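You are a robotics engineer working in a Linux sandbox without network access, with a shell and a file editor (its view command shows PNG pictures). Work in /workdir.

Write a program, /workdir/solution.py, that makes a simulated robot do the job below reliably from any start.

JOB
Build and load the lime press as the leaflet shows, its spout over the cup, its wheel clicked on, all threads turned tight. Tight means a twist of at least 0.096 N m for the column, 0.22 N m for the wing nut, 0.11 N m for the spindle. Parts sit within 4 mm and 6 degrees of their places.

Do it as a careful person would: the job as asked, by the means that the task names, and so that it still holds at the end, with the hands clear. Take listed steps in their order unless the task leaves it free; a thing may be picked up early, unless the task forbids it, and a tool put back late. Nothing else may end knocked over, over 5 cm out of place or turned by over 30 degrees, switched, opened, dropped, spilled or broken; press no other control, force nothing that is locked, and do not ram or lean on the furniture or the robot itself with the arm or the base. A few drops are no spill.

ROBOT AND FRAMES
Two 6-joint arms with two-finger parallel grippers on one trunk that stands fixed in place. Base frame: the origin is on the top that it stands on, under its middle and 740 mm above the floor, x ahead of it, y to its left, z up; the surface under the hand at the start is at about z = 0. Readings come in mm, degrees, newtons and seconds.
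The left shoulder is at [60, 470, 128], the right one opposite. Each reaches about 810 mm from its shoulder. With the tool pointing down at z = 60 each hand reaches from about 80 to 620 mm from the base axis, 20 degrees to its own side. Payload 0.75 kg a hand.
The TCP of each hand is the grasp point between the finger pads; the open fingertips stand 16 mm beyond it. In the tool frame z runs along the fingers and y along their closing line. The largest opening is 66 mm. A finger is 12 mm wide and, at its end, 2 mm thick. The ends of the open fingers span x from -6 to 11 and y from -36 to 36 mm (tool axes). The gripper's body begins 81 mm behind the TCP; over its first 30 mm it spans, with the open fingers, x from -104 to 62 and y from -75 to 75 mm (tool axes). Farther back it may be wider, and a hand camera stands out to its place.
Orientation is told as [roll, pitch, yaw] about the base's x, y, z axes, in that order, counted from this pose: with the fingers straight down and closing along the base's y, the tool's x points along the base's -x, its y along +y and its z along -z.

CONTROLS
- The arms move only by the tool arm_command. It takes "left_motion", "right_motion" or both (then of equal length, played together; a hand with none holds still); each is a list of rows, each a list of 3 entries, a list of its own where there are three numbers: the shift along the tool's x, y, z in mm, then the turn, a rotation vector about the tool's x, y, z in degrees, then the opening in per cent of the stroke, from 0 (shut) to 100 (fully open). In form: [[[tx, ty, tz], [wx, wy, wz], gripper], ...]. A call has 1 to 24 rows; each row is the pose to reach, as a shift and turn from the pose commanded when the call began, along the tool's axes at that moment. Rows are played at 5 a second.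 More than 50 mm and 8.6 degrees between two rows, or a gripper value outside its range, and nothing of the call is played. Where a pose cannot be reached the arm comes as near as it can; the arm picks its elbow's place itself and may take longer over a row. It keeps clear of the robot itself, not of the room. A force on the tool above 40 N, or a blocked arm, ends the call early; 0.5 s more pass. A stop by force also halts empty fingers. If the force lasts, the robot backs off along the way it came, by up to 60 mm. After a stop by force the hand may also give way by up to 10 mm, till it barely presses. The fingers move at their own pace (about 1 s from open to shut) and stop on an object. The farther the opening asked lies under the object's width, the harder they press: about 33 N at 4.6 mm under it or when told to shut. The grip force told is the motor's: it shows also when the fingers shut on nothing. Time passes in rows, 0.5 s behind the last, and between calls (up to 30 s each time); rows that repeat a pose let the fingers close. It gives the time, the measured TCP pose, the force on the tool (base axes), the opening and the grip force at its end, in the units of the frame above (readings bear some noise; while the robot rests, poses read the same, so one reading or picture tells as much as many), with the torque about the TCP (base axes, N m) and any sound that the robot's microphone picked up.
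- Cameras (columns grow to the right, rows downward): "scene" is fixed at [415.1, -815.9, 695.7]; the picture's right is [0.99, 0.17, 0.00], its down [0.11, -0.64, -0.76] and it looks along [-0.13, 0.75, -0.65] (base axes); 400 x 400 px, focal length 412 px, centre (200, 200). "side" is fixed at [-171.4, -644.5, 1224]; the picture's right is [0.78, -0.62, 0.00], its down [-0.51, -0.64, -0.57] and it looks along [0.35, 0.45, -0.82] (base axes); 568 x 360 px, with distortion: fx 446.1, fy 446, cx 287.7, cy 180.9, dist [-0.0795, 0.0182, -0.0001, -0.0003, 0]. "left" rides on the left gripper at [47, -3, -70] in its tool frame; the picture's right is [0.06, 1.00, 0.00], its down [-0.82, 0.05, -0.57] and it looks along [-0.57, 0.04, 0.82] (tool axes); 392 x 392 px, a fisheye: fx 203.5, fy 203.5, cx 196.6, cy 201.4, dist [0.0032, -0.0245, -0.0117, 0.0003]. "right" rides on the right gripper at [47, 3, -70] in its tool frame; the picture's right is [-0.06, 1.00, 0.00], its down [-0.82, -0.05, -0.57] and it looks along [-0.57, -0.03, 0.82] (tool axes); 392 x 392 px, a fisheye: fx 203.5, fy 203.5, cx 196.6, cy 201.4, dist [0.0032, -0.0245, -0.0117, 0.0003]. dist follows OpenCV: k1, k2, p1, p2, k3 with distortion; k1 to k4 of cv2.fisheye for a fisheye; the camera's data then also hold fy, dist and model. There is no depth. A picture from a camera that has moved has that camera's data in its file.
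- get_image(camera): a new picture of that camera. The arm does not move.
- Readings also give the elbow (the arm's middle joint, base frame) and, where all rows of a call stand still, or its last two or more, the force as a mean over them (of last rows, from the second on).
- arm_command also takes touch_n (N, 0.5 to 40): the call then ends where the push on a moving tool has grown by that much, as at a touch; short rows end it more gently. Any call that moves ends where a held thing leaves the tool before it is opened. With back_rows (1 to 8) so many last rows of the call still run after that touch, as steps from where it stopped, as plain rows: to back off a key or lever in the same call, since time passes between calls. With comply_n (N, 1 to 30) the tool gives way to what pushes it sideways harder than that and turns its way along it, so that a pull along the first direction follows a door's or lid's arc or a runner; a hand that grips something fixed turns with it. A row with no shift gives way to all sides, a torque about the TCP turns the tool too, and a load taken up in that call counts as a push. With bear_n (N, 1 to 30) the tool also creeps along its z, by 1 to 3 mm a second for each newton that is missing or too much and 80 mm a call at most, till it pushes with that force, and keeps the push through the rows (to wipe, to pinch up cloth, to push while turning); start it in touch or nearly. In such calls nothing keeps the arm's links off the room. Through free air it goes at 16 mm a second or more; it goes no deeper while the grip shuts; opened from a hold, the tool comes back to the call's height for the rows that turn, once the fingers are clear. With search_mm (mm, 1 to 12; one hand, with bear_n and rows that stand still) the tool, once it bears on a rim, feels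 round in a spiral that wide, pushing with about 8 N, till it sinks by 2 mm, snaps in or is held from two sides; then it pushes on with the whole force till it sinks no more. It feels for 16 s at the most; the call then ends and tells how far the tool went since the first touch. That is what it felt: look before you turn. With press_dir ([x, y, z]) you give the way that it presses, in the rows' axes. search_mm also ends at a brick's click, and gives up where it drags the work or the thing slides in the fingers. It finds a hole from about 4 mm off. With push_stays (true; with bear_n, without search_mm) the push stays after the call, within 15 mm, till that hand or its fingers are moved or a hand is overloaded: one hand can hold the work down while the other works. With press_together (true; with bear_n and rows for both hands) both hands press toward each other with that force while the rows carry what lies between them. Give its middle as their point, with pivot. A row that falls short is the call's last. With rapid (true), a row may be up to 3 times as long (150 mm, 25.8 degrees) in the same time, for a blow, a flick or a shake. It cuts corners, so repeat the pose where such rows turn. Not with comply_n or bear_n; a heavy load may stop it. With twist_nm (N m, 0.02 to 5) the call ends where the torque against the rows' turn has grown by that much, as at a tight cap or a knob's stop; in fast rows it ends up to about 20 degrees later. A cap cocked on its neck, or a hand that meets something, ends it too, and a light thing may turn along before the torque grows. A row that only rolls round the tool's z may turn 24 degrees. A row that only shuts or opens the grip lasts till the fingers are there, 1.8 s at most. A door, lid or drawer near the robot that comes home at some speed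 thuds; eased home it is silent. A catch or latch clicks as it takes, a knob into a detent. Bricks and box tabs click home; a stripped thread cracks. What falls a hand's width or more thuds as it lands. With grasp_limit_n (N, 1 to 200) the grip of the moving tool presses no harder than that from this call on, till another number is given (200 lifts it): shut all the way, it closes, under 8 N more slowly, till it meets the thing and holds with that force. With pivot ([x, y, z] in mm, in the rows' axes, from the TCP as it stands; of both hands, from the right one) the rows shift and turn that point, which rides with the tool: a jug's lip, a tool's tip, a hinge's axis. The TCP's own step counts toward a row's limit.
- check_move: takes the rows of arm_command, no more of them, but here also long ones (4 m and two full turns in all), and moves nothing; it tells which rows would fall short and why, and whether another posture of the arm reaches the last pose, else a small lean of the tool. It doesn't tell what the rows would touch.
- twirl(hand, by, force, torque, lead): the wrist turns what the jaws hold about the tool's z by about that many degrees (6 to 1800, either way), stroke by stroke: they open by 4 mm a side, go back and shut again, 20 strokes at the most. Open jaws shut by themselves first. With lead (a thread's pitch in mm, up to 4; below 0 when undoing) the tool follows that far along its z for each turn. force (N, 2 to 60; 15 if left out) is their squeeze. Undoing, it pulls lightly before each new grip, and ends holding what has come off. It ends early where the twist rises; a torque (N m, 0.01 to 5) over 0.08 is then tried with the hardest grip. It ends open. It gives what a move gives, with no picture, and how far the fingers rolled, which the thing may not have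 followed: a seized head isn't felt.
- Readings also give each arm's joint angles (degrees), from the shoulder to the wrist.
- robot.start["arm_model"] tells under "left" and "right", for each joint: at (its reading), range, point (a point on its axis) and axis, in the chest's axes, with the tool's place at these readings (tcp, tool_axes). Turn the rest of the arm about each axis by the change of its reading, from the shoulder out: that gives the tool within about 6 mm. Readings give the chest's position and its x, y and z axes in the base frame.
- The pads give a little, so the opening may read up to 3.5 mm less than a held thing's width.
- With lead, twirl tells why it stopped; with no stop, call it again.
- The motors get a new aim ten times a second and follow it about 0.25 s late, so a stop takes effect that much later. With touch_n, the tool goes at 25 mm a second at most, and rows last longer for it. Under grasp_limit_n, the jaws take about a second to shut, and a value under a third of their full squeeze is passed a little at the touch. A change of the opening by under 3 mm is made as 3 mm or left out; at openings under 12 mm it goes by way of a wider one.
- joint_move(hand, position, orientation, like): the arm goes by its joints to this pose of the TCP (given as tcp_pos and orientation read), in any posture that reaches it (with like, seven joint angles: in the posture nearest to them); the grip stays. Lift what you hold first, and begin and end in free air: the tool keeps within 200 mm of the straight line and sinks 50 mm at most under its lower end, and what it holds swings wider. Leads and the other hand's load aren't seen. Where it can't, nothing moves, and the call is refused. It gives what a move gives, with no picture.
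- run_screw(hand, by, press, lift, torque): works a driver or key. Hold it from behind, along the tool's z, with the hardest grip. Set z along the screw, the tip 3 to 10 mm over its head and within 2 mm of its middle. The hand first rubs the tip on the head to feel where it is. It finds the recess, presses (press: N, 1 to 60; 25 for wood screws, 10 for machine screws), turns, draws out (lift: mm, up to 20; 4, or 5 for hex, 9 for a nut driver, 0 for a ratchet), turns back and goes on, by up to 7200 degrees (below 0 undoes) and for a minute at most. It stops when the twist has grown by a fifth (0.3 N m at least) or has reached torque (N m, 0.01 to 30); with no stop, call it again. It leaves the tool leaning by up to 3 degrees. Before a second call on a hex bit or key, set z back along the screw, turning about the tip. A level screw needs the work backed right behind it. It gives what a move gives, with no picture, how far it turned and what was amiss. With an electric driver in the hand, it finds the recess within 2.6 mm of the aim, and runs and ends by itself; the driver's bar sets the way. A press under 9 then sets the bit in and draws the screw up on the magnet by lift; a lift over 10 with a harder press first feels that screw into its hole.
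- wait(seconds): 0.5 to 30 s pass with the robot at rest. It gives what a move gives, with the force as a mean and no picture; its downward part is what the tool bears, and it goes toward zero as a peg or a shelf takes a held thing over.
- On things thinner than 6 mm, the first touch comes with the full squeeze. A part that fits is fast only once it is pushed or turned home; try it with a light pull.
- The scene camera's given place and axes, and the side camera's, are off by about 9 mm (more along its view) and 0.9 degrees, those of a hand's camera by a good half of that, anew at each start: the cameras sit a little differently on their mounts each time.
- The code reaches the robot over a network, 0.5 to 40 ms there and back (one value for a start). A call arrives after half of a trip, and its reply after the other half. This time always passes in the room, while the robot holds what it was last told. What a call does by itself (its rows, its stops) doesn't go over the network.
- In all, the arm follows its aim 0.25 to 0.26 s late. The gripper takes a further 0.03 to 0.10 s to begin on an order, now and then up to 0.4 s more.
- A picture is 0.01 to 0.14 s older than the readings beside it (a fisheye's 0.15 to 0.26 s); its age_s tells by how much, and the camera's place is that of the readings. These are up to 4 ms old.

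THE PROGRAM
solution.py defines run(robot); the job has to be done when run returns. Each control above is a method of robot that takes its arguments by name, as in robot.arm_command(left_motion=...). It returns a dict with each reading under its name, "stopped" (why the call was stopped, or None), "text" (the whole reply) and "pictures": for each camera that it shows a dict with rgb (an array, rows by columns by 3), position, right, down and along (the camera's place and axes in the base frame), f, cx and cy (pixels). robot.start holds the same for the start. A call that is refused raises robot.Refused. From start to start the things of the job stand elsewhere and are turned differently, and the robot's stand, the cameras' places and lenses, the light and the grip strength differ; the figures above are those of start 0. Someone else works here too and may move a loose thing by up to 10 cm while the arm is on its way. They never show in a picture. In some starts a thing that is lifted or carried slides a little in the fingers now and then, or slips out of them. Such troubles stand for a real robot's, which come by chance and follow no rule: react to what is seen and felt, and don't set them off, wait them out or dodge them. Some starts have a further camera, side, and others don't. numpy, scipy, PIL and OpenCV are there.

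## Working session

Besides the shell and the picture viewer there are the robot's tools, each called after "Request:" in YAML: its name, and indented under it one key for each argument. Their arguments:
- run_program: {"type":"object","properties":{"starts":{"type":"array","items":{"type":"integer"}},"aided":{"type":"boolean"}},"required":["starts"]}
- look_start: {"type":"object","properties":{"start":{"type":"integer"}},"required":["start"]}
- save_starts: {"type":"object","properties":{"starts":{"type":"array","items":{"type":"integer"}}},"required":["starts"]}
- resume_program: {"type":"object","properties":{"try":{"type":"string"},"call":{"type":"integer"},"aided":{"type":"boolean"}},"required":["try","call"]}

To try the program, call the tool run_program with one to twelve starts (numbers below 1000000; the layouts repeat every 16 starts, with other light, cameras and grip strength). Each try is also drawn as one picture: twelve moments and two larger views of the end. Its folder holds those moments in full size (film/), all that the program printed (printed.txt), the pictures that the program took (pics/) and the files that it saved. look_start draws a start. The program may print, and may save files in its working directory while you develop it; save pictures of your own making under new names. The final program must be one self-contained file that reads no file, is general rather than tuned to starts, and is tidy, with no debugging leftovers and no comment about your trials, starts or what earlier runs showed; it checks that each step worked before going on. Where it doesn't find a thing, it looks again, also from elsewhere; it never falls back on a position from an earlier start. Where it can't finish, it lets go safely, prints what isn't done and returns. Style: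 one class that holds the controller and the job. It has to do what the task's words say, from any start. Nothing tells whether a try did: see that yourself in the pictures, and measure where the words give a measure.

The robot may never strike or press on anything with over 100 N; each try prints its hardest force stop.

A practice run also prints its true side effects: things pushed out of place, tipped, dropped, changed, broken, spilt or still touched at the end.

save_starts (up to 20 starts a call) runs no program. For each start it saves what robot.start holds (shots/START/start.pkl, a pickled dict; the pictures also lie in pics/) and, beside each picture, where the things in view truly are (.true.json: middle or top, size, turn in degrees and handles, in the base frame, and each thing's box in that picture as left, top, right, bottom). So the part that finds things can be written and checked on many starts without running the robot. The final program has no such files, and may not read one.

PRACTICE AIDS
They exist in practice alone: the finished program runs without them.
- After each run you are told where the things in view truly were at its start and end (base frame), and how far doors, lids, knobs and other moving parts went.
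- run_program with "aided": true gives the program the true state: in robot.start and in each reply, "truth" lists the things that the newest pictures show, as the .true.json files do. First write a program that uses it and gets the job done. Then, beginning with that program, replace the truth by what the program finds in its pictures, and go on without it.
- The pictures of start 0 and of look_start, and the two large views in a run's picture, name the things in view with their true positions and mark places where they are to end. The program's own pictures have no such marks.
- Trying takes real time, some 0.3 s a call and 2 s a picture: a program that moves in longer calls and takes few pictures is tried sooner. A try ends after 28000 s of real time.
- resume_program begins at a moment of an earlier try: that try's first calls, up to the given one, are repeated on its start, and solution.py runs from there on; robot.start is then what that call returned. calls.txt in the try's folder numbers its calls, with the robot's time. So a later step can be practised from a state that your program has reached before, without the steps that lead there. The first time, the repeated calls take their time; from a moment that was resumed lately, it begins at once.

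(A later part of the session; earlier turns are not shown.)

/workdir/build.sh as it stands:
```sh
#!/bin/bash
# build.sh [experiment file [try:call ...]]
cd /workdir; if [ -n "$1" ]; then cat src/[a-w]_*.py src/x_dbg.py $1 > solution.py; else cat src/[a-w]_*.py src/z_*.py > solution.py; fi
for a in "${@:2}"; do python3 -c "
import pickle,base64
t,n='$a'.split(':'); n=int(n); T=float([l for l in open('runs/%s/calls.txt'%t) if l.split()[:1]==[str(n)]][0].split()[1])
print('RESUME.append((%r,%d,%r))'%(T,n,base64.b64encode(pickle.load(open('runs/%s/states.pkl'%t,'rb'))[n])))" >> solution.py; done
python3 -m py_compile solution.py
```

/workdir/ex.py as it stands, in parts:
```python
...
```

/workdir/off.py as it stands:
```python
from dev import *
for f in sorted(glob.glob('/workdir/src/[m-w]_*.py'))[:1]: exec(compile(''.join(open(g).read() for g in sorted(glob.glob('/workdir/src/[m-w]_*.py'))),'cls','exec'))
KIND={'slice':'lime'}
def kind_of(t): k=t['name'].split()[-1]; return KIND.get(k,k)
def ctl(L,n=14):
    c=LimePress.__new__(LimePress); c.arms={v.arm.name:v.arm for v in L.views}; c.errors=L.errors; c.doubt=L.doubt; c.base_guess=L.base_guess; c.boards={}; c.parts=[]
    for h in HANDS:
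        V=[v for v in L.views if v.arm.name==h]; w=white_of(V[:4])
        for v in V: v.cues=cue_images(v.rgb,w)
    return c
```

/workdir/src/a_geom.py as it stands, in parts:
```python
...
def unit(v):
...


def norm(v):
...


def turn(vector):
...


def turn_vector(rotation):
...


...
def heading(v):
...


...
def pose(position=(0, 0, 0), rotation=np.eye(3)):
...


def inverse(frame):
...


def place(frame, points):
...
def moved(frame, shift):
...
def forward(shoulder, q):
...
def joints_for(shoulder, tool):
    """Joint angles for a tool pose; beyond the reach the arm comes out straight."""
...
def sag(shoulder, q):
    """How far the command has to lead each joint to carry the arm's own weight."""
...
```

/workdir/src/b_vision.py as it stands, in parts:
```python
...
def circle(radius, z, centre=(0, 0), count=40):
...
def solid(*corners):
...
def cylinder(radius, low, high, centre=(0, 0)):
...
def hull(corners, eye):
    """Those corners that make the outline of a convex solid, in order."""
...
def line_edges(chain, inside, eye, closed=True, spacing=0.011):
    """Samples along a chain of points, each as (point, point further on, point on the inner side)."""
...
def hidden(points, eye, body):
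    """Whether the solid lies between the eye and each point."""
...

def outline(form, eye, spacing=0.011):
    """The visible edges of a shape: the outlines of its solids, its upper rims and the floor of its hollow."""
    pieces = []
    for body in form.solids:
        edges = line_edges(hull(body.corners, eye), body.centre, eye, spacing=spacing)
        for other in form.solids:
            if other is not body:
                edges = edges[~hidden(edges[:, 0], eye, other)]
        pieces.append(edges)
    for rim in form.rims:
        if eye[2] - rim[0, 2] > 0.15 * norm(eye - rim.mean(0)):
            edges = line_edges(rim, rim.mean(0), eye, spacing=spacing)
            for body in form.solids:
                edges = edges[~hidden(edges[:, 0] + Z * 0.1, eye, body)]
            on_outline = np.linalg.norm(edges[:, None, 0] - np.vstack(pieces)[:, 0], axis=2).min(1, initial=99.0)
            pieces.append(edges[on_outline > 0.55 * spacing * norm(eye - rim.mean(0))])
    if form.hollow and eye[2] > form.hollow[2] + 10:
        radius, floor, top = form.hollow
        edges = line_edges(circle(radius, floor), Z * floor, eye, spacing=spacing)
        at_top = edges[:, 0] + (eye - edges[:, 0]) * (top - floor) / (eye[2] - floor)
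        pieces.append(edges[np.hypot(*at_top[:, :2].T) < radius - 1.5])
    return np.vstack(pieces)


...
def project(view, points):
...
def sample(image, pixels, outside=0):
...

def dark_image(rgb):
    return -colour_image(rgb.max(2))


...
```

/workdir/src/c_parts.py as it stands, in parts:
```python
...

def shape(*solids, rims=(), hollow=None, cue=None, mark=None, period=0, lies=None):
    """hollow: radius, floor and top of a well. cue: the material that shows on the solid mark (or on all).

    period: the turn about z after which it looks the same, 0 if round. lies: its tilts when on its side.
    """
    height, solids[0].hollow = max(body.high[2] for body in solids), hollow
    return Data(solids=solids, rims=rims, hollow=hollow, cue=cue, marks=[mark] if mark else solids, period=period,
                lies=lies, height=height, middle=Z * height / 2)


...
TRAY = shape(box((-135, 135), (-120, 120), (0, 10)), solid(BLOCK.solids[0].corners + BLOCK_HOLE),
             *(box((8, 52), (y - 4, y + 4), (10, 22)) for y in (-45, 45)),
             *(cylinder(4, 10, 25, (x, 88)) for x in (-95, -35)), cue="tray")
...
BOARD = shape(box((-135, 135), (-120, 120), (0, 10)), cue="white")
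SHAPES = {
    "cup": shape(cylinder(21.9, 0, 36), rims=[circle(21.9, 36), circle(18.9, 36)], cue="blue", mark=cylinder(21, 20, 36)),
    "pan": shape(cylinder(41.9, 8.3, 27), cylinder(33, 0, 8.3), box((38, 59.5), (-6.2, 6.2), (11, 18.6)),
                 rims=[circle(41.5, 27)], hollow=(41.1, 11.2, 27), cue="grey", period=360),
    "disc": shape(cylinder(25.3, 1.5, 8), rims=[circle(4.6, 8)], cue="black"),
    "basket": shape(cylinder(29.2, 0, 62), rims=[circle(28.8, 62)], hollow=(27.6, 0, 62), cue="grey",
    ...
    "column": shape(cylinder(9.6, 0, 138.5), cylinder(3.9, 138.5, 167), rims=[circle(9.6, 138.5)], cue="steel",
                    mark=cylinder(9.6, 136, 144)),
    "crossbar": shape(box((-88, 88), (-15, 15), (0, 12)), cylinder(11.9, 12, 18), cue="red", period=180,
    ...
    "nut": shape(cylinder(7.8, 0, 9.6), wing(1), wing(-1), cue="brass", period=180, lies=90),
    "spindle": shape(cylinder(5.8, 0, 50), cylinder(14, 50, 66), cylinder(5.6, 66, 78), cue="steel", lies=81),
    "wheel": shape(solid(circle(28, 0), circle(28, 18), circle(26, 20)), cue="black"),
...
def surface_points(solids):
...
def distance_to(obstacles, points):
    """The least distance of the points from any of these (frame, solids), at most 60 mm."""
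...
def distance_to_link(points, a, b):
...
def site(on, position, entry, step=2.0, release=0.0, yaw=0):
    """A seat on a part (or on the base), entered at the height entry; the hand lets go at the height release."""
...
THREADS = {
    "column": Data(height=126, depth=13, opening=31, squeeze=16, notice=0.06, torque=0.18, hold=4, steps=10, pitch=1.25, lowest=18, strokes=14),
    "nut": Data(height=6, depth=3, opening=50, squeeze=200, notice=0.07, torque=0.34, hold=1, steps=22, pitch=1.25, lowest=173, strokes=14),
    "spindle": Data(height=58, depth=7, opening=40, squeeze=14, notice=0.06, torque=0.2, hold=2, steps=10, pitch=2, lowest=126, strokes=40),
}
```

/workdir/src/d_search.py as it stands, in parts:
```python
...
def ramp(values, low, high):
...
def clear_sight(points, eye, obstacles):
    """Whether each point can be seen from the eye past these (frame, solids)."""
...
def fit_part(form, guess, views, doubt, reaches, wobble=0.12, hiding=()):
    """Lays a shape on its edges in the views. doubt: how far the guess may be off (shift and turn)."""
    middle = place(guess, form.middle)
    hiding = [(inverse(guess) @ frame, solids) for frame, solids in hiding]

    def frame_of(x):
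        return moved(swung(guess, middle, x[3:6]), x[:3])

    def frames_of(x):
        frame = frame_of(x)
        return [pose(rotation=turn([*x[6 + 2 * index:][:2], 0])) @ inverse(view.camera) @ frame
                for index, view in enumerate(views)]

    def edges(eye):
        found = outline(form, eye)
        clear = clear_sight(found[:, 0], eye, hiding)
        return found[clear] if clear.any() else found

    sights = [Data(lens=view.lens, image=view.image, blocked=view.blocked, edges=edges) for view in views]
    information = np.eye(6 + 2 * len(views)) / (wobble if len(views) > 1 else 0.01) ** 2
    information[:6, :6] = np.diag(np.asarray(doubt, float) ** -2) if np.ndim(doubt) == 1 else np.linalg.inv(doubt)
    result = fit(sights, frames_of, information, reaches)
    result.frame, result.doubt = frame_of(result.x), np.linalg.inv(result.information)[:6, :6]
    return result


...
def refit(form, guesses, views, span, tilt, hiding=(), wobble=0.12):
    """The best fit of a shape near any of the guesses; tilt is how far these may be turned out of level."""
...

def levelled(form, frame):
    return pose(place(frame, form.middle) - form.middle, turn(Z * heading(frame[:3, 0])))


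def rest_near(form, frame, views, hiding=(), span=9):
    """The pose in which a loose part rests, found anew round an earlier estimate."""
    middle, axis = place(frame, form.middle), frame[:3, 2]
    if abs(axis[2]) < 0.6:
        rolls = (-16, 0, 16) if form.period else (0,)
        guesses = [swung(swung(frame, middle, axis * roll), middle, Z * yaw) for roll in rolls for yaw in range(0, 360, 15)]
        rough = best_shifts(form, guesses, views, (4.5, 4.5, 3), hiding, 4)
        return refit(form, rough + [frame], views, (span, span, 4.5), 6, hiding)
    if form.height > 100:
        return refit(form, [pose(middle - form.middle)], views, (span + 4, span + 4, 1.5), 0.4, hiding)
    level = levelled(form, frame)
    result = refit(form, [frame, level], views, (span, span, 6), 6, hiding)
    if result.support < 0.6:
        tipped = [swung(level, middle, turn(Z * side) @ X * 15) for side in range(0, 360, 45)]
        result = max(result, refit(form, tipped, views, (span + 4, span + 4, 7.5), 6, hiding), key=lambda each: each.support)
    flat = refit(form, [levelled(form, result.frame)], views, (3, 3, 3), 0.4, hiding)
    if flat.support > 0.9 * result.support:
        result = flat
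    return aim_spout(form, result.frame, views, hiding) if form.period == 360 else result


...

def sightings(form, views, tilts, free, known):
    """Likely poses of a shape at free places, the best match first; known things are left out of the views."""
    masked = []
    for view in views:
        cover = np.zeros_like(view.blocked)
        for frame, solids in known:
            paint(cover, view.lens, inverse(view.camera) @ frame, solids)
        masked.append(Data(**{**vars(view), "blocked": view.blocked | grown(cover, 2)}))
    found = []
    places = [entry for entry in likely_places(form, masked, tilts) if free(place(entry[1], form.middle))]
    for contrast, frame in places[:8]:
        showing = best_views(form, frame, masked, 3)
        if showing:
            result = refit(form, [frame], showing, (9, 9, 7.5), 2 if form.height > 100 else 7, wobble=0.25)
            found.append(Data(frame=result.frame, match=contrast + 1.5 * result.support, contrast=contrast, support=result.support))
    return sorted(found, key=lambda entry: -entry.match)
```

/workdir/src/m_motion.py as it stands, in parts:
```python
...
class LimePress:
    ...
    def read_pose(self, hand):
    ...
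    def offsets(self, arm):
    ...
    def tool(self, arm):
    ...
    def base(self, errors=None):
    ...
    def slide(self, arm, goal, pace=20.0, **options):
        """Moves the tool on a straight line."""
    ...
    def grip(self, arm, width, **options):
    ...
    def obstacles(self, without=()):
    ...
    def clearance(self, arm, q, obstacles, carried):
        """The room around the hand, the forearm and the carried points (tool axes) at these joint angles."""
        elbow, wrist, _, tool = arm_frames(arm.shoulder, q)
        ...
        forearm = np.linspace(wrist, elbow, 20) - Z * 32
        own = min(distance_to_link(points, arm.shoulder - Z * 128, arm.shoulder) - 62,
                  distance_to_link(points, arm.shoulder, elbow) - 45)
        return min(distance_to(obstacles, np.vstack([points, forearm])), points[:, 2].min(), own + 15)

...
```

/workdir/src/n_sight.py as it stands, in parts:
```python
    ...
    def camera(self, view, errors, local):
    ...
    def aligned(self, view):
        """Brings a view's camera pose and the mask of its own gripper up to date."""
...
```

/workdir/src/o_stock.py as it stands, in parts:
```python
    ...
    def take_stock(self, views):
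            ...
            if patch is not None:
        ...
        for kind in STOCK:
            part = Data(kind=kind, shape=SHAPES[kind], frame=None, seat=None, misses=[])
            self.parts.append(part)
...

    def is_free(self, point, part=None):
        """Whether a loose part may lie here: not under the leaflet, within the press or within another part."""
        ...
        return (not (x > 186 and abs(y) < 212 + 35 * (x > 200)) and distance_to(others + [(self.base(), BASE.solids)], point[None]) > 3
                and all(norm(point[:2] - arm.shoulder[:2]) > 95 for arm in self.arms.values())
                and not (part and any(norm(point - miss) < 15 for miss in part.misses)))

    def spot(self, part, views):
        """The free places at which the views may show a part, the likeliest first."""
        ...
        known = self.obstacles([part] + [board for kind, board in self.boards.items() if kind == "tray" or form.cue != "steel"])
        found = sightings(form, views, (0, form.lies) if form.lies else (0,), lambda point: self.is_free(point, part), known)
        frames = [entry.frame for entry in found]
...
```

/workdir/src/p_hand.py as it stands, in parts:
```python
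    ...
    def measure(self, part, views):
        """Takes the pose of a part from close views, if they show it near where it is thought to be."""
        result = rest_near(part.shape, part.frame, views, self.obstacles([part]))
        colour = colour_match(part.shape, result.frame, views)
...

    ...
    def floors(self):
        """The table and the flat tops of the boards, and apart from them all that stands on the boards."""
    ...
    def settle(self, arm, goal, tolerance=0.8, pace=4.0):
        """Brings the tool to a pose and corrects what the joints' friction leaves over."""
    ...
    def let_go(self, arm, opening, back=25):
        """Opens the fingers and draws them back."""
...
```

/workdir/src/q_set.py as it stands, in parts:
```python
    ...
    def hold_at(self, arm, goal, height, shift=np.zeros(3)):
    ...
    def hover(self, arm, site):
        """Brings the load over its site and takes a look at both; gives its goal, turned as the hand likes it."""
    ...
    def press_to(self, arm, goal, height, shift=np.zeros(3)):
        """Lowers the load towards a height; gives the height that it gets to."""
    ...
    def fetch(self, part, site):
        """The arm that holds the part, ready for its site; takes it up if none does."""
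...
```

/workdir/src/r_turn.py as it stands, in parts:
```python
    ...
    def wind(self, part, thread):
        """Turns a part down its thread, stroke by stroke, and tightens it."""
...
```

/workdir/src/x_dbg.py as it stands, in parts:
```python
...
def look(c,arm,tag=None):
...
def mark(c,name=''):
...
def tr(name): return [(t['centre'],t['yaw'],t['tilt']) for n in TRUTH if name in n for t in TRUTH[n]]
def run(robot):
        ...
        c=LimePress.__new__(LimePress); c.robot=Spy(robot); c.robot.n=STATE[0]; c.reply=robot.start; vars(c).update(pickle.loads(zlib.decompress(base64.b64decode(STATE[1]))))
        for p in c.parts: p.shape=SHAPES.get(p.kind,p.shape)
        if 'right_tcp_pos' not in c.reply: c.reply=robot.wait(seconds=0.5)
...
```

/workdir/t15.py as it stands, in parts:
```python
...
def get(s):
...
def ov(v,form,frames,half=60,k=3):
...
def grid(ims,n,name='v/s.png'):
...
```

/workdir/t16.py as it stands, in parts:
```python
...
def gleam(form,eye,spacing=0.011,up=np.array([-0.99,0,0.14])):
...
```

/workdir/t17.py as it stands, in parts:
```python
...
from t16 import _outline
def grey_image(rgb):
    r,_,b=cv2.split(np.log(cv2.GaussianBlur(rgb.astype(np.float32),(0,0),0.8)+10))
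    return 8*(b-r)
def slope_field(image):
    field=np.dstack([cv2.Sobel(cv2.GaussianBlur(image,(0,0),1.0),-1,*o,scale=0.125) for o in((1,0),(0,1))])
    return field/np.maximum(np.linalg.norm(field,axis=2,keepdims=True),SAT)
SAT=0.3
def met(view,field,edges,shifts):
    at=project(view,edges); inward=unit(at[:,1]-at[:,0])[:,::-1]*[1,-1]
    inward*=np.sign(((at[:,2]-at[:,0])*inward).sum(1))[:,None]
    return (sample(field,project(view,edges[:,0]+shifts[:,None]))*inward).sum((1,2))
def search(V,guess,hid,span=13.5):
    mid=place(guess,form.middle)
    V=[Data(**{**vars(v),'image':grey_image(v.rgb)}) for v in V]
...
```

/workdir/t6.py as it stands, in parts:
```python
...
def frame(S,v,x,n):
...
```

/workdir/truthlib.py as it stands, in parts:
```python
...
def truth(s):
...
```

```bash
cd /workdir; python3 - <<'E'
import re
def sub(f,a,b,n=1):
    s=open(f).read(); assert s.count(a)>=1,(f,a); open(f,'w').write(s.replace(a,b,n))
sub('src/a_geom.py','''def outline(form, eye, spacing=0.011):''','''def gleam(form, eye, up, spacing=0.011):
    """The edges of the bands in which a round steel shape mirrors what is above it, and so looks grey."""
    pieces = []
    for body in form.solids:
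        normal, ray = unit(body.corners * [1, 1, 0]), unit(body.corners - eye)
        facing = (ray * normal).sum(1, keepdims=True)
        lit = body.corners[(facing[:, 0] < 0.1) & ((ray - 2 * facing * normal) @ up > -0.1)]
        lit = lit if len(lit) > 3 else body.corners
        edges = line_edges(hull(lit, eye), lit.mean(0), eye, spacing=spacing)
        for other in form.solids:
            if other is not body:
                edges = edges[~hidden(edges[:, 0], eye, other)]
        pieces.append(edges)
    return np.vstack(pieces)


def outline(form, eye, spacing=0.011):''')
sub('src/b_vision.py','''def dark_image(rgb):''','''def grey_image(rgb):
    red, _, blue = cv2.split(np.log(cv2.GaussianBlur(rgb.astype(np.float32), (0, 0), 0.8) + 10))
    return 8 * (blue - red)


def slope_field(image):
    """The direction in which an image of one channel rises, shortened where it barely does."""
    image = cv2.GaussianBlur(image, (0, 0), 1.0)
    field = np.dstack([cv2.Sobel(image, -1, *order, scale=0.125) for order in ((1, 0), (0, 1))])
    return field / np.maximum(np.linalg.norm(field, axis=2, keepdims=True), 0.3)


def dark_image(rgb):''')
sub('src/c_parts.py','''cue=None, mark=None, period=0, lies=None):''','''cue=None, mark=None, period=0, lies=None, rests=()):''')
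sub('src/c_parts.py','''if round. lies: its tilts when on its side.
''','''if round. lies: its tilt when on its side.
    rests: for bright steel, the tilts and heights of its middle at which it can lie on the table and the boards.
''')
sub('src/c_parts.py','''lies=lies, height''','''lies=lies, rests=rests, height''')
sub('src/c_parts.py','''cue="steel", lies=81),''','''cue="steel", lies=81,
                     rests=((81, 12), (81, 22), (69, 19), (93.5, 15.3))),''')
sub('src/c_parts.py','''mark=cylinder(9.6, 136, 144)),''','''mark=cylinder(9.6, 136, 144), lies=90, rests=((90, 9.6), (90, 19.6), (85, 15), (95, 15))),''')
sub('src/d_search.py','''    def edges(eye):
        found = outline(form, eye)
''','''    def edges(eye):
        found = gleam(form, eye, guess[2, :3]) if gleams else outline(form, eye)
''')
sub('src/d_search.py','''    middle = place(guess, form.middle)
    hiding = [(inverse(guess)''','''    middle, gleams = place(guess, form.middle), form.rests and abs(guess[2, 2]) < 0.5
    hiding = [(inverse(guess)''')
sub('src/d_search.py','''    sights = [Data(lens=view.lens, image=view.image, blocked=view.blocked, edges=edges) for view in views]''','''    sights = [Data(lens=view.lens, image=grey_image(view.rgb) if gleams else view.image, blocked=view.blocked, edges=edges)
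              for view in views]''')
sub('src/d_search.py','''def levelled(form, frame):''','''def lying_steel(form, frame, views, floors, hiding=(), span=13.5, yaws=range(0, 360, 8)):
    """The pose of a steel part on its side, found by its grey bands; floors are what it may lie on."""
    fields = [slope_field(grey_image(view.rgb)) * (view.blocked == 0)[..., None] for view in views]

    def match(guess, shifts):
        total = 0.0
        for view, field in zip(views, fields):
            eye = view.camera[:3, 3]
            edges = place(guess, gleam(form, place(inverse(guess), eye), guess[2, :3], 0.016))
            edges = edges[clear_sight(edges[:, 0], eye, hiding)]
            at = project(view, edges)
            inward = unit(at[:, 1] - at[:, 0])[:, ::-1] * [1, -1]
            inward *= np.sign(((at[:, 2] - at[:, 0]) * inward).sum(1, keepdims=True))
            total += (sample(field, project(view, edges[:, 0] + shifts[:, None])) * inward).sum((1, 2)) / (len(edges) + 10)
        return total / len(views)

    steps = np.arange(-span, span + 1, 1.5)
    shifts, fits = np.array(list(itertools.product(steps, steps, [0]))), []
    for tilt, height in form.rests:
        middle = np.r_[place(frame, form.middle)[:2], height]
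        guesses = [pose(middle - axes @ form.middle, axes) for yaw in yaws for axes in [turn(Z * yaw) @ turn(Y * tilt)]]
        scores = np.array([match(guess, shifts) for guess in guesses])
        guess, shift = np.unravel_index(scores.argmax(), scores.shape)
        result = fit_part(form, moved(guesses[guess], shifts[shift]), views, (2, 2, 0.7, 0.7, 0.7, 5), (4, 2.5, 2), hiding=hiding)
        points = place(result.frame, surface_points(form.solids))
        along = (points - result.frame[:3, 3]) @ result.frame[:3, 2] / form.height
        gaps = [abs(distance_to(floors, points[end])) for end in (along < 0.5, along > 0.5)]
        result.support = match(result.frame, np.zeros((1, 3)))[0] - 0.15 - 0.1 * ramp(max(gaps), 2, 5)
        fits.append(result)
    return max(fits, key=lambda result: result.support)


def levelled(form, frame):''')
sub('src/d_search.py','''def rest_near(form, frame, views, hiding=(), span=9):
    """The pose in which a loose part rests, found anew round an earlier estimate."""
    middle, axis = place(frame, form.middle), frame[:3, 2]
    if abs(axis[2]) < 0.6:''','''def rest_near(form, frame, views, floors, hiding=(), span=9):
    """The pose in which a loose part rests, found anew round an earlier estimate."""
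    middle, axis = place(frame, form.middle), frame[:3, 2]
    if abs(axis[2]) < 0.6 and form.rests:
        return lying_steel(form, frame, views, floors, hiding)
    if abs(axis[2]) < 0.6:''')
sub('src/d_search.py','''def sightings(form, views, tilts, free, known):''','''def sightings(form, views, tilts, free, floors, known):''')
sub('src/d_search.py','''        if showing:
            result = refit(form, [frame], showing, (9, 9, 7.5), 2 if form.height > 100 else 7, wobble=0.25)
            found.append(Data(frame=result.frame, match=contrast + 1.5 * result.support, contrast=contrast, support=result.support))
''','''        if not showing:
            continue
        if form.rests and abs(frame[2, 2]) < 0.6:
            yaws = heading(frame[:3, 2]) + np.array([-10, 0, 10, 170, 180, 190])
            result = lying_steel(form, frame, showing, floors, span=15, yaws=yaws)
        else:
            result = refit(form, [frame], showing, (9, 9, 7.5), 2 if form.height > 100 else 7, wobble=0.25)
        if free(place(result.frame, form.middle)):
            found.append(Data(frame=result.frame, match=contrast + 1.5 * result.support, contrast=contrast, support=result.support))
''')
sub('src/o_stock.py','''        found = sightings(form, views, (0, form.lies) if form.lies else (0,), lambda point: self.is_free(point, part), known)''','''        tilts = (form.lies,) if part.kind == "spindle" else (0, form.lies) if form.lies and (part.fallen or part.kind == "nut") else (0,)
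        found = sightings(form, views, tilts, lambda point: self.is_free(point, part), self.floors()[0], known)''')
sub('src/o_stock.py','seat=None, misses=[])','seat=None, misses=[], fallen=False)')
sub('src/o_stock.py','''norm(point[:2] - arm.shoulder[:2]) > 95 for arm in self.arms.values())''','''norm(point[:2] - arm.shoulder[:2]) > 105 for arm in self.arms.values())
                and point[0] > 70 and abs(point[1]) < 570''')
sub('src/p_hand.py','''rest_near(part.shape, part.frame, views, self.obstacles([part]))''','''rest_near(part.shape, part.frame, views, self.floors()[0], self.obstacles([part]))''')
sub('src/m_motion.py','''        own = min(distance_to_link(points, arm.shoulder - Z * 128, arm.shoulder) - 62,
                  distance_to_link(points, arm.shoulder, elbow) - 45)
        return min(distance_to(obstacles, np.vstack([points, forearm])), points[:, 2].min(), own + 15)''','''        beside, above = np.linalg.norm(points[:, :2] - arm.shoulder[:2], axis=1) - 100, points[:, 2] - 80
        own = min(np.hypot(beside.clip(0), above.clip(0)).min() - 5, distance_to_link(points, arm.shoulder, elbow) - 35)
        return min(distance_to(obstacles, np.vstack([points, forearm])), points[:, 2].min(), own)

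    def allowed(self, arm, tool):
        """Asks the robot whether it lets the arm come so near to its own body."""
        if norm((tool[:3, 3] - arm.shoulder)[:2]) > 330:
            return True
        q = joints_for(arm.shoulder, tool) - self.offsets(arm)
        row = inverse(self.read_pose(arm.name)) @ forward(arm.shoulder, q + sag(arm.shoulder, q))
        rows = [[row[:3, 3].tolist(), turn_vector(row[:3, :3]).tolist(), 100]]
        return "no clear posture" not in self.robot.check_move(**{arm.name + "_motion": rows})["text"]''')
sub('src/x_dbg.py',"for p in c.parts: p.shape=SHAPES.get(p.kind,p.shape)","for p in c.parts: p.shape=SHAPES.get(p.kind,p.shape); p.fallen=getattr(p,'fallen',False)\n        for k,b in c.boards.items(): b.shape=TRAY if k=='tray' else BOARD")
E
cat > t19.py <<'E'
from t15 import *
for s in S:
    L,c=get(s); 
    for p in c.parts: p.fallen=False
    p=[p for p in c.parts if p.kind=='spindle'][0]; V=[c.aligned(v) for v in L.views[:14]]
    T=[t for t in truth(s) if t['name']=='spindle'][0]
    t=time.time(); F=c.spot(p,V); print(s,[round(norm(place(f,p.shape.middle)-T['centre'])) for f in F],'%.1f'%(time.time()-t),end=' ')
    p.frame=F[0]; c.measure(p,[v for v in L.views if v.tag=='spindle'][:2])
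    for tag in('nut0','nut1','wheel'):
        V=[v for v in L.views if v.tag==tag]
        if len(V)>1:
            p=[p for p in c.parts if p.kind==tag.rstrip('01')][tag=='nut1']; p.frame=V[0].guess; c.measure(p,V[:2])
            T=[t for t in (V[0].truth['things'] if isinstance(V[0].truth,dict) else V[0].truth) if p.kind in t['name']]
            if T: t=min(T,key=lambda t:norm(t['centre']-p.frame[:3,3])); print('      true',t['centre'],t['tilt'],t['size'] if tag=='wheel' else '')
E
python3 t19.py
```

```text
0 [12, 1039, 630, 44, 1017, 1024, 49, 582] 1.7   measure spindle [ 553.54 -373.13    6.58] [0.76, 0.63, 0.16] support 0.37 colour 0.44
  measure nut [ 395.44 -322.57   19.66] [0.84, -0.54, 0.04] support 0.66 colour 0.94
      true [387.0, -327.0, 18.0] 90 
  measure wheel [ 457.71 -408.72   19.18] [0.01, -0.31, 0.95] support 0.85 colour 0.75
2 [1, 511, 930, 36, 900, 899, 916, 901] 1.5   measure spindle [ 455.46 -302.7     8.92] [0.28, 0.96, 0.04] support 0.14 colour 0.00
  measure nut [ 197.61 -368.64   19.61] [-1.0, 0.03, 0.03] support 0.53 colour 0.95
      true [202.0, -369.0, 18.0] 90 
  measure nut [ 278.07 -267.42   20.87] [-0.0, -0.0, 1.0] support 0.80 colour 0.92
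      true [282.0, -267.0, 20.0] 0 
  measure wheel [ 422.45 -417.15   22.28] [0.0, -0.0, 1.0] support 0.84 colour 0.82
3 [7, 33, 843, 250, 36, 372, 355, 959] 1.6   measure spindle [ 489.67 -355.02   17.79] [0.56, 0.74, 0.37] support 0.53 colour 0.54
  measure nut [ 333.09 -212.82   21.69] [-0.0, -0.0, 1.0] support 0.74 colour 0.96
      true [336.0, -215.0, 20.0] 0 
  measure nut [ 272.56 -212.92   21.58] [0.0, 0.0, 1.0] support 0.70 colour 0.96
      true [276.0, -215.0, 20.0] 0 
  measure wheel [ 300.39 -342.22   18.95] [-0.0, 0.0, 1.0] support 0.87 colour 0.82
7 [2, 605, 923, 949, 956, 978, 1010, 970] 1.6   measure spindle [ 518.73 -377.59   19.44] [-0.86, 0.36, 0.36] support 0.56 colour 0.54
  measure nut [ 272.5  -453.79   19.72] [0.04, -1.0, 0.02] support 0.69 colour 0.87
      true [272.0, -453.0, 18.0] 90 
  measure nut [ 333.84 -346.17   21.54] [-0.0, 0.0, 1.0] support 0.84 colour 0.91
      true [333.0, -345.0, 20.0] 0 
  measure wheel [ 339.86 -446.55   20.18] [-0.0, 0.0, 1.0] support 0.88 colour 0.79
9 [5, 63, 111, 930, 95, 35, 32, 904] 1.6   measure spindle [ 419.48 -311.3    29.47] [0.98, -0.16, 0.14] support 0.35 colour 0.59
  measure nut [ 278.4  -282.88   20.93] [-0.0, -0.0, 1.0] support 0.84 colour 0.94
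      true [283.0, -285.0, 20.0] 0 
  measure wheel [ 242.84 -373.07   19.61] [-0.0, 0.0, 1.0] support 0.95 colour 0.87
11 [4, 40, 306, 430, 409, 943, 355, 884] 1.6   measure spindle [ 516.   -298.     11.99] [0.54, -0.83, 0.11] support 0.39 colour 0.56
  measure nut [ 389.26 -371.37   17.28] [-0.08, -1.0, 0.0] support 0.77 colour 0.99
      true [393.0, -368.0, 18.0] 90 
  measure nut [ 226.29 -304.3     9.12] [-0.32, -0.95, -0.05] support 0.78 colour 0.97
      true [230.0, -301.0, 8.0] 96 
  measure wheel [ 310.6  -371.71   19.88] [0.0, -0.0, 1.0] support 0.87 colour 0.76
13 [3, 571, 593, 559, 33, 568, 551, 545] 1.4   measure spindle [419.9  -89.13  13.66] [1.0, -0.08, -0.02] support 0.42 colour 0.54
  measure nut [ 195.47 -316.77    8.86] [0.78, -0.62, 0.0] support 0.71 colour 0.99
      true [198.0, -313.0, 8.0] 90 
  measure nut [ 332.74 -217.91   21.65] [-0.0, 0.0, 1.0] support 0.81 colour 0.95
      true [336.0, -215.0, 20.0] 0 
  measure wheel [ 321.05 -322.09   19.93] [-0.0, -0.0, 1.0] support 0.95 colour 0.84
14 [2, 34, 947, 927, 36, 917, 979, 921] 1.5   measure spindle [ 474.09 -358.35   24.93] [-0.97, -0.12, 0.19] support 0.50 colour 0.48
  measure nut [ 335.07 -325.09   23.25] [-0.0, 0.0, 1.0] support 0.77 colour 0.92
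      true [335.0, -325.0, 20.0] 0 
  measure nut [ 274.93 -328.9    22.45] [-0.0, 0.0, 1.0] support 0.74 colour 0.90
      true [275.0, -329.0, 20.0] 0 
  measure wheel [ 313.33 -442.27   15.62] [-0.18, -0.24, 0.95] support 0.12 colour 0.03
1 [4, 37, 774, 736, 731, 734, 750, 754] 1.6   measure spindle [ 457.1  -125.95    9.74] [0.96, 0.2, 0.21] support 0.44 colour 0.56
  measure nut [ 232.88 -391.57   11.72] [0.94, 0.21, 0.28] support 0.75 colour 0.98
      true [232.0, -394.0, 11.0] 73 
  measure nut [ 514.49 -268.99    7.5 ] [0.04, -1.0, -0.02] support 0.78 colour 0.94
      true [515.0, -272.0, 9.0] 90 
  measure wheel [ 335.77 -368.28   19.98] [-0.0, -0.0, 1.0] support 0.95 colour 0.84
      true [335.0, -371.0, 21.0] 0 [56.0, 56.0, 22.0]Traceback (most recent call last):
  File "<stdin>", line 4, in <module>
  File "<stdin>", line 3, in sub
AssertionError: ('src/a_geom.py', 'def outline(form, eye, spacing=0.011):')
```

```bash
cd /workdir; cat > ed.py <<'E'
import glob
def sub(a,b,n=1):
    F=[f for f in sorted(glob.glob('/workdir/src/*.py')) if a in open(f).read()]
    assert len(F)==1,(F,a); s=open(F[0]).read(); assert n!=1 or s.count(a)==1,(s.count(a),a); open(F[0],'w').write(s.replace(a,b))
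E
python3 - <<'E'
from ed import sub
sub('''def outline(form, eye, spacing=0.011):''','''def gleam(form, eye, up, spacing=0.011):
    """The edges of the bands in which a round steel shape mirrors what is above it, and so looks grey."""
    pieces = []
    for body in form.solids:
        normal, ray = unit(body.corners * [1, 1, 0]), unit(body.corners - eye)
        facing = (ray * normal).sum(1, keepdims=True)
        lit = body.corners[(facing[:, 0] < 0.1) & ((ray - 2 * facing * normal) @ up > -0.1)]
        lit = lit if len(lit) > 3 else body.corners
        edges = line_edges(hull(lit, eye), lit.mean(0), eye, spacing=spacing)
        for other in form.solids:
            if other is not body:
                edges = edges[~hidden(edges[:, 0], eye, other)]
        pieces.append(edges)
    return np.vstack(pieces)


def outline(form, eye, spacing=0.011):''')
sub('''def dark_image(rgb):''','''def grey_image(rgb):
    red, _, blue = cv2.split(np.log(cv2.GaussianBlur(rgb.astype(np.float32), (0, 0), 0.8) + 10))
    return 8 * (blue - red)


def slope_field(image):
    """The direction in which an image of one channel rises, shortened where it barely does."""
    image = cv2.GaussianBlur(image, (0, 0), 1.0)
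    field = np.dstack([cv2.Sobel(image, -1, *order, scale=0.125) for order in ((1, 0), (0, 1))])
    return field / np.maximum(np.linalg.norm(field, axis=2, keepdims=True), 0.3)


def dark_image(rgb):''')
sub('''cue=None, mark=None, period=0, lies=None):''','''cue=None, mark=None, period=0, lies=None, rests=()):''')
sub('''if round. lies: its tilts when on its side.
''','''if round. lies: its tilt when on its side.
    rests: for bright steel, the tilts and heights of its middle at which it can lie on the table and the boards.
''')
sub('''lies=lies, height''','''lies=lies, rests=rests, height''')
sub('''cue="steel", lies=81),''','''cue="steel", lies=81,
                     rests=((81, 12), (81, 22), (69, 19), (93.5, 15.3))),''')
sub('''mark=cylinder(9.6, 136, 144)),''','''mark=cylinder(9.6, 136, 144), lies=90, rests=((90, 9.6), (90, 19.6), (85, 15), (95, 15))),''')
sub('''    def edges(eye):
        found = outline(form, eye)
''','''    def edges(eye):
        found = gleam(form, eye, guess[2, :3]) if gleams else outline(form, eye)
''')
sub('''    middle = place(guess, form.middle)
    hiding = [(inverse(guess)''','''    middle, gleams = place(guess, form.middle), form.rests and abs(guess[2, 2]) < 0.5
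    hiding = [(inverse(guess)''')
sub('''    sights = [Data(lens=view.lens, image=view.image, blocked=view.blocked, edges=edges) for view in views]''','''    sights = [Data(lens=view.lens, image=grey_image(view.rgb) if gleams else view.image, blocked=view.blocked, edges=edges)
              for view in views]''')
sub('''def levelled(form, frame):''','''def lying_steel(form, frame, views, floors, hiding=(), span=13.5, yaws=range(0, 360, 8)):
    """The pose of a steel part on its side, found by its grey bands; floors are what it may lie on."""
    fields = [slope_field(grey_image(view.rgb)) * (view.blocked == 0)[..., None] for view in views]

    def match(guess, shifts):
        total = 0.0
        for view, field in zip(views, fields):
            eye = view.camera[:3, 3]
            edges = place(guess, gleam(form, place(inverse(guess), eye), guess[2, :3], 0.016))
            edges = edges[clear_sight(edges[:, 0], eye, hiding)]
            at = project(view, edges)
            inward = unit(at[:, 1] - at[:, 0])[:, ::-1] * [1, -1]
            inward *= np.sign(((at[:, 2] - at[:, 0]) * inward).sum(1, keepdims=True))
            total += (sample(field, project(view, edges[:, 0] + shifts[:, None])) * inward).sum((1, 2)) / (len(edges) + 10)
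        return total / len(views)

    steps = np.arange(-span, span + 1, 1.5)
    shifts, fits = np.array(list(itertools.product(steps, steps, [0]))), []
    for tilt, height in form.rests:
        middle = np.r_[place(frame, form.middle)[:2], height]
        guesses = [pose(middle - axes @ form.middle, axes) for yaw in yaws for axes in [turn(Z * yaw) @ turn(Y * tilt)]]
        scores = np.array([match(guess, shifts) for guess in guesses])
        guess, shift = np.unravel_index(scores.argmax(), scores.shape)
        result = fit_part(form, moved(guesses[guess], shifts[shift]), views, (2, 2, 0.7, 0.7, 0.7, 5), (4, 2.5, 2), hiding=hiding)
        points = place(result.frame, surface_points(form.solids))
        along = (points - result.frame[:3, 3]) @ result.frame[:3, 2] / form.height
        gaps = [abs(distance_to(floors, points[end])) for end in (along < 0.5, along > 0.5)]
        result.support = match(result.frame, np.zeros((1, 3)))[0] - 0.15 - 0.1 * ramp(max(gaps), 2, 5)
        fits.append(result)
    return max(fits, key=lambda result: result.support)


def levelled(form, frame):''')
sub('''def rest_near(form, frame, views, hiding=(), span=9):
    """The pose in which a loose part rests, found anew round an earlier estimate."""
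    middle, axis = place(frame, form.middle), frame[:3, 2]
    if abs(axis[2]) < 0.6:''','''def rest_near(form, frame, views, floors, hiding=(), span=9):
    """The pose in which a loose part rests, found anew round an earlier estimate."""
    middle, axis = place(frame, form.middle), frame[:3, 2]
    if abs(axis[2]) < 0.6 and form.rests:
        return lying_steel(form, frame, views, floors, hiding)
    if abs(axis[2]) < 0.6:''')
sub('''def sightings(form, views, tilts, free, known):''','''def sightings(form, views, tilts, free, floors, known):''')
sub('''        if showing:
            result = refit(form, [frame], showing, (9, 9, 7.5), 2 if form.height > 100 else 7, wobble=0.25)
            found.append(Data(frame=result.frame, match=contrast + 1.5 * result.support, contrast=contrast, support=result.support))
''','''        if not showing:
            continue
        if form.rests and abs(frame[2, 2]) < 0.6:
            yaws = heading(frame[:3, 2]) + np.array([-10, 0, 10, 170, 180, 190])
            result = lying_steel(form, frame, showing, floors, span=15, yaws=yaws)
        else:
            result = refit(form, [frame], showing, (9, 9, 7.5), 2 if form.height > 100 else 7, wobble=0.25)
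        if free(place(result.frame, form.middle)):
            found.append(Data(frame=result.frame, match=contrast + 1.5 * result.support, contrast=contrast, support=result.support))
''')
sub('''        found = sightings(form, views, (0, form.lies) if form.lies else (0,), lambda point: self.is_free(point, part), known)''','''        tilts = (form.lies,) if part.kind == "spindle" else (0, form.lies) if form.lies and (part.fallen or part.kind == "nut") else (0,)
        found = sightings(form, views, tilts, lambda point: self.is_free(point, part), self.floors()[0], known)''')
sub('seat=None, misses=[])','seat=None, misses=[], fallen=False)')
sub('''norm(point[:2] - arm.shoulder[:2]) > 95 for arm in self.arms.values())''','''norm(point[:2] - arm.shoulder[:2]) > 105 for arm in self.arms.values())
                and point[0] > 70 and abs(point[1]) < 570''')
sub('''rest_near(part.shape, part.frame, views, self.obstacles([part]))''','''rest_near(part.shape, part.frame, views, self.floors()[0], self.obstacles([part]))''')
sub('''        own = min(distance_to_link(points, arm.shoulder - Z * 128, arm.shoulder) - 62,
                  distance_to_link(points, arm.shoulder, elbow) - 45)
        return min(distance_to(obstacles, np.vstack([points, forearm])), points[:, 2].min(), own + 15)''','''        beside, above = np.linalg.norm(points[:, :2] - arm.shoulder[:2], axis=1) - 100, points[:, 2] - 80
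        own = min(np.hypot(beside.clip(0), above.clip(0)).min() - 5, distance_to_link(points, arm.shoulder, elbow) - 35)
        return min(distance_to(obstacles, np.vstack([points, forearm])), points[:, 2].min(), own)

    def allowed(self, arm, tool):
        """Asks the robot whether it lets the arm come so near to its own body."""
        if norm((tool[:3, 3] - arm.shoulder)[:2]) > 330:
            return True
        q = joints_for(arm.shoulder, tool) - self.offsets(arm)
        row = inverse(self.read_pose(arm.name)) @ forward(arm.shoulder, q + sag(arm.shoulder, q))
        rows = [[row[:3, 3].tolist(), turn_vector(row[:3, :3]).tolist(), 100]]
        return "no clear posture" not in self.robot.check_move(**{arm.name + "_motion": rows})["text"]''')
sub("for p in c.parts: p.shape=SHAPES.get(p.kind,p.shape)","for p in c.parts: p.shape=SHAPES.get(p.kind,p.shape); p.fallen=getattr(p,'fallen',False)\n        for k,b in c.boards.items(): b.shape=TRAY if k=='tray' else BOARD")
E
python3 t19.py | grep spindle; cat > t20.py <<'E'
from t15 import *
ims=[]
for s in (0,1,14,9):
    L,c=get(s); V=[v for v in L.views if v.tag=='wheel']; p=[p for p in c.parts if p.kind=='wheel'][0]; p.frame=V[0].guess; c.measure(p,V)
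    ims+=[ov(v,p.shape,[p.frame],70,2) for v in V[:2]]
grid(ims,4)
E
python3 t20.py
```

```text
0 [13, 26, 7] 1.3   measure spindle [ 553.53 -380.58   13.3 ] [0.77, 0.62, 0.15] support 0.55 colour 0.58
2 [4, 12] 0.9   measure spindle [ 451.34 -320.12   15.16] [0.06, 1.0, -0.06] support 0.08 colour 0.00
3 [2, 10] 1.1   measure spindle [ 489.34 -354.38   18.74] [0.55, 0.75, 0.36] support 0.63 colour 0.53
7 [1, 922, 916, 945, 916, 939, 965, 927] 2.3   measure spindle [ 518.16 -379.01   19.47] [-0.87, 0.34, 0.36] support 0.50 colour 0.52
9 [8, 59, 32, 68, 85, 140, 108, 186] 2.5   measure spindle [ 418.56 -312.55   22.81] [0.97, -0.17, 0.16] support 0.49 colour 0.58
11 [6, 19, 36, 24] 1.6   measure spindle [ 513.26 -296.8    14.79] [0.64, -0.77, -0.05] support 0.60 colour 0.57
13 [3, 33] 1.1   measure spindle [418.92 -91.62  12.94] [0.98, -0.09, 0.15] support 0.61 colour 0.55
14 [1, 12, 937, 914, 893, 910, 892, 898] 2.3   measure spindle [ 474.86 -356.25   22.15] [-0.98, -0.07, 0.16] support 0.48 colour 0.49
1 [4, 35, 22] 1.3   measure spindle [ 456.6  -127.03   12.81] [0.96, 0.23, 0.16] support 0.57 colour 0.56
  measure wheel [ 457.79 -408.81   19.2 ] [0.0, -0.3, 0.95] support 0.85 colour 0.74
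  measure wheel [ 335.73 -367.93   20.1 ] [-0.0, -0.0, 1.0] support 0.93 colour 0.77
  measure wheel [ 334.22 -438.67   15.22] [-0.0, 0.0, 1.0] support 0.16 colour 0.11
  measure wheel [ 242.44 -373.14   19.71] [-0.0, 0.01, 1.0] support 0.94 colour 0.78
```

View /workdir/v/s.png

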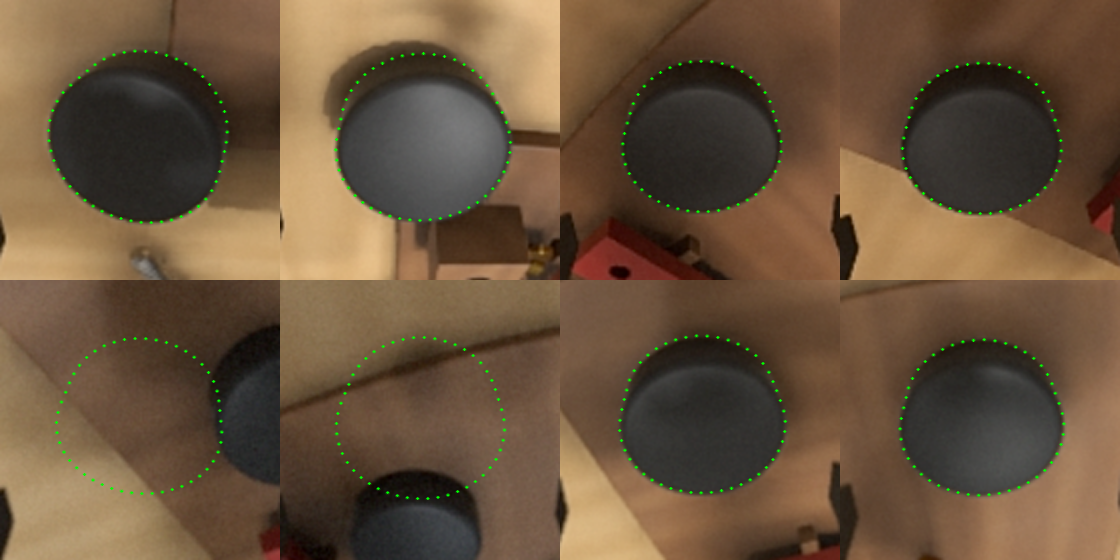

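```bash
cd /workdir
python3 - <<'E'
from ed import sub
sub('''solid(circle(28, 0), circle(28, 18), circle(26, 20))''','''solid(circle(28, 0), circle(28, 17), circle(26.3, 20), circle(22, 22))''')
sub('''def site(on, position, entry, step=2.0, release=0.0, yaw=0):
    """A seat on a part (or on the base), entered at the height entry; the hand lets go at the height release."""
    return Data(on=on, at=pose(position, turn(Z * yaw)), entry=entry, step=step, release=release)''','''def site(on, position, entry, step=2.0, release=0.0, yaw=0, sink=3.0):
    """A seat on a part (or on the base), entered at the height entry; the hand lets go at the height release.

    The load is in when it has sunk that far past the entry; where it has not, it is tried a step aside.
    """
    return Data(on=on, at=pose(position, turn(Z * yaw)), entry=entry, step=step, release=release, sink=sink)''')
E
cat > exh.py <<'E'
def rel(name):
    if 'red press base' not in TRUTH: return []
    b=TRUTH['red press base'][0]; R=turn(Z*(b['yaw']+90)).T
    return [((R@(np.array(t['centre'])-[*b['centre'][:2],0])).round(1).tolist(),t['yaw'],t['tilt']) for n in TRUTH if name in n for t in TRUTH[n]]
def P(c,kind,i=0): return [p for p in c.parts if p.kind==kind][i]
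E
cat exh.py > ex.py; cat >> ex.py <<'E'
def experiment(c):
    bar=P(c,'crossbar'); p=P(c,'spindle'); s=site(bar,[0,0,3],15,1.5,release=7)
    if c.robot.n==963:
        p.frame=None
        arm=c.fetch(p,s); mark(c,'held')
    arm=c.fetch(p,s); goal=c.hover(arm,s); mark(c,'hover')
    def T(): 
        v=c.look(arm); print('h %.1f'%(c.height(arm,goal) if arm.load else 0),'sp',rel('spindle'),'bar',rel('crossbar'),tr('base'),c.reply[arm.name+'_ft_force']); return v
    c.slide(arm,c.hold_at(arm,goal,22),5); c.settle(arm,c.hold_at(arm,goal,18)); T()
    c.press_to(arm,goal,9); T(); mark(c,'pressed')
    if c.height(arm,goal)>13.5: return
    c.grip(arm,33); T(); c.let_go(arm,40); T(); c.robot.wait(seconds=2); T(); 
    p.frame=moved(goal,Z*12); p.seat=inverse(c.base())@p.frame; mark(c,'released'); th=THREADS['spindle']; th.strokes=40; th.lowest=124; th.pitch=2.5
    c.wind(p,th); T(); mark(c,'wound')
E
./build.sh ex.py 022_start5:963
```

```text
(no output)
```

Request:
resume_program:
  try: "022_start5"
  call: 963
  aided: true

```text
start 5: the program ran to its end; ended at 1538 s after 177 calls; force stops 0; side effects: none; picture: runs/026_start5/film.png
truly, at the start (base frame, mm): red press base middle [355.0, 20.0, 30.0], turned -90.0 degrees; blue juice cup middle [219.0, 339.0, 18.0], turned 103.0 degrees; juice pan middle [483.0, 345.0, 24.0], turned 178.0 degrees; black drain disc middle [357.0, 340.0, 14.0], turned -94.0 degrees; steel basket middle [481.0, 173.0, 41.0], turned 82.0 degrees; lime slice middle [270.0, 463.0, 6.0], turned 81.0 degrees; lime slice middle [277.0, 195.0, 16.0], turned 126.0 degrees; wooden plunger middle [365.0, 207.0, 38.0], turned -94.0 degrees; red crossbar middle [401.0, -235.0, 31.0], turned -90.0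 degrees; washer middle [336.0, -147.0, 22.0], turned -90.0 degrees; washer middle [276.0, -147.0, 22.0], turned -90.0 degrees; column middle [471.0, -150.0, 94.0], turned -90.0 degrees; wing nut middle [440.0, -308.0, 18.0], turned -87.0 degrees; column middle [471.0, -210.0, 94.0], turned -90.0 degrees; wing nut middle [276.0, -215.0, 20.0], turned -90.0 degrees; spindle middle [402.0, -416.0, 12.0], turned 124.0 degrees
truly, at the end (base frame, mm): red press base middle [356.0, 20.0, 30.0], turned -90.0 degrees; blue juice cup middle [311.0, 19.0, 36.0], turned 117.0 degrees; juice pan middle [370.0, 20.0, 66.0], turned -92.0 degrees; black drain disc middle [378.0, 20.0, 67.0], turned -127.0 degrees; steel basket middle [379.0, 20.0, 94.0], turned 66.0 degrees; lime slice middle [377.0, 19.0, 89.0], turned 20.0 degrees; wooden plunger middle [379.0, 18.0, 123.0], turned -112.0 degrees; red crossbar middle [378.0, 20.0, 165.0], turned -90.0 degrees; washer middle [378.0, 90.0, 170.0], turned -120.0 degrees; washer middle [378.0, -49.0, 170.0], turned -106.0 degrees; column middle [379.0, 90.0, 102.0], turned -61.0 degrees; wing nut middle [379.0, 90.0, 181.0], turned 91.0 degrees; column middle [378.0, -50.0, 102.0], turned -76.0 degrees; wing nut middle [378.0, -50.0, 181.0], turned -127.0 degrees; spindle middle [378.0, 20.0, 191.0], turned -86.0 degrees; black hand wheel middle [502.0, -368.0, 18.0], turned -22.0 degrees
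, -90.0, 0)] [0.6, 0.7, 4.7]
== mark 1017 t=1370 wall=1684 pressed
h 13.1 sp [([22.0, 0.0, 211.0], -77.0, 0)] bar [([22.0, 0.0, 165.0], -90.0, 0)] [([356.0, 20.0, 30.0], -90.0, 0)] [1.2, 1.6, 0.4]
h 0.0 sp [([22.0, 0.0, 211.0], -77.0, 0)] bar [([22.0, 0.0, 165.0], -90.0, 0)] [([356.0, 20.0, 30.0], -90.0, 0)] [2.5, 3.2, 1.2]
h 0.0 sp [([22.0, 0.0, 211.0], -77.0, 0)] bar [([22.0, 0.0, 165.0], -90.0, 0)] [([356.0, 20.0, 30.0], -90.0, 0)] [2.1, 2.7, 1.0]
== mark 1027 t=1380 wall=1696 released
  base True [-0.2  0.8 -0.1]
  wind spindle left lean 10.9 start -90 [-53.9  38.4  30.4  -1.  101.8 -88. ]
  stroke 0 w 29.4 pull [-0.3 -0.7  1.4] gone 179 total 179 M 0.09 w 28.8 [-1.6 -1.3  3.2] [-1.2, 0.8, -5.2] ([22.0, 0.0, 209.0], 97.0, 0)
  [1047 1415s] stopped in row 6 (left hand): the torque grew by the amount asked
  stroke 1 w 28.8 pull [ 0.4 -0.9  0.3] gone 122 total 302 M -0.08 w 28.2 [-1.1 -1.8  0.9] [0.4, 1.0, 0.9] ([22.0, 0.0, 207.0], -24.0, 0)
  tighten 1.1:0.19 1.2:0.20 1.2:0.17 1.1:0.18 1.2:0.18 1.2:0.12 1.1:0.16 1.0:0.13 1.0:0.09 1.1:0.11 w 28.5
  stroke 2 w 28.8 pull [-0.5  0.3  0.1] gone 179 total 480 M 0.03 w 28.2 [-1.2  0.5  1.4] [0.2, -1.2, -0.1] ([22.0, 0.0, 204.0], 102.0, 0)
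  stroke 3 w 29.4 pull [-0.1 -0.3  0.9] gone 179 total 660 M 0.08 w 28.5 [-1.5 -1.2  1.7] [0.4, -0.8, -0.5] ([22.0, 0.0, 201.0], -82.0, 0)
  stroke 4 w 28.8 pull [-0.9  0.4  0.2] gone 179 total 839 M 0.09 w 28.8 [-1.5  0.2  1.5] [-1.7, 1.8, -3.1] ([22.0, 0.0, 199.0], 96.0, 0)
  stroke 5 w 28.5 pull [-1.2  0.5 -0.3] gone 179 total 1018 M 0.05 w 27.9 [-3.3 -0.9 -0.6] [-2.4, 1.4, 0.0] ([22.0, 0.0, 196.0], -82.0, 0)
  [1104 1493s] stopped in row 4 (left hand): the held thing left the tool
  stroke 6 w 21.1 pull [-3.5  2.7 -1.5] gone 77 total 1095 M -0.03 w 11.5 [-1.4  0.1  3.1] [-0.3, 0.6, 0.9] ([22.0, 0.0, 195.0], -135.0, 0)
  tighten 0.8:0.06 0.7:0.05 0.8:0.06 0.5:0.08 0.6:0.04 0.7:0.09 1.0:0.10 0.6:0.13 0.6:0.11 0.7:0.11 w 11.2
  stroke 7 w 12.4 pull [-1.5  2.2  5.7] gone 180 total 1275 M 0.06 w 12.1 [-3.   1.1  5.4] [0.6, -2.8, 2.8] ([22.0, 0.0, 192.0], 5.0, 0)
  [1133 1532s] stopped in row 5 (left hand): the torque grew by the amount asked
  stroke 8 w 27.6 pull [-0.9  0.9 -0. ] gone 87 total 1362 M -0.16 w 27.3 [-2.2  0.5 -1.1] [0.4, -0.4, 1.7] ([22.0, 0.0, 191.0], -79.0, 0)
  tighten 1.4:0.21 1.4:0.25 w 27.0
h 0.0 sp [([22.0, 0.0, 191.0], -86.0, 0)] bar [([22.0, 0.0, 165.0], -90.0, 0)] [([356.0, 20.0, 30.0], -90.0, 0)] [0.0, -0.3, -0.2]
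== mark 1140 t=1538 wall=1994 wound
```

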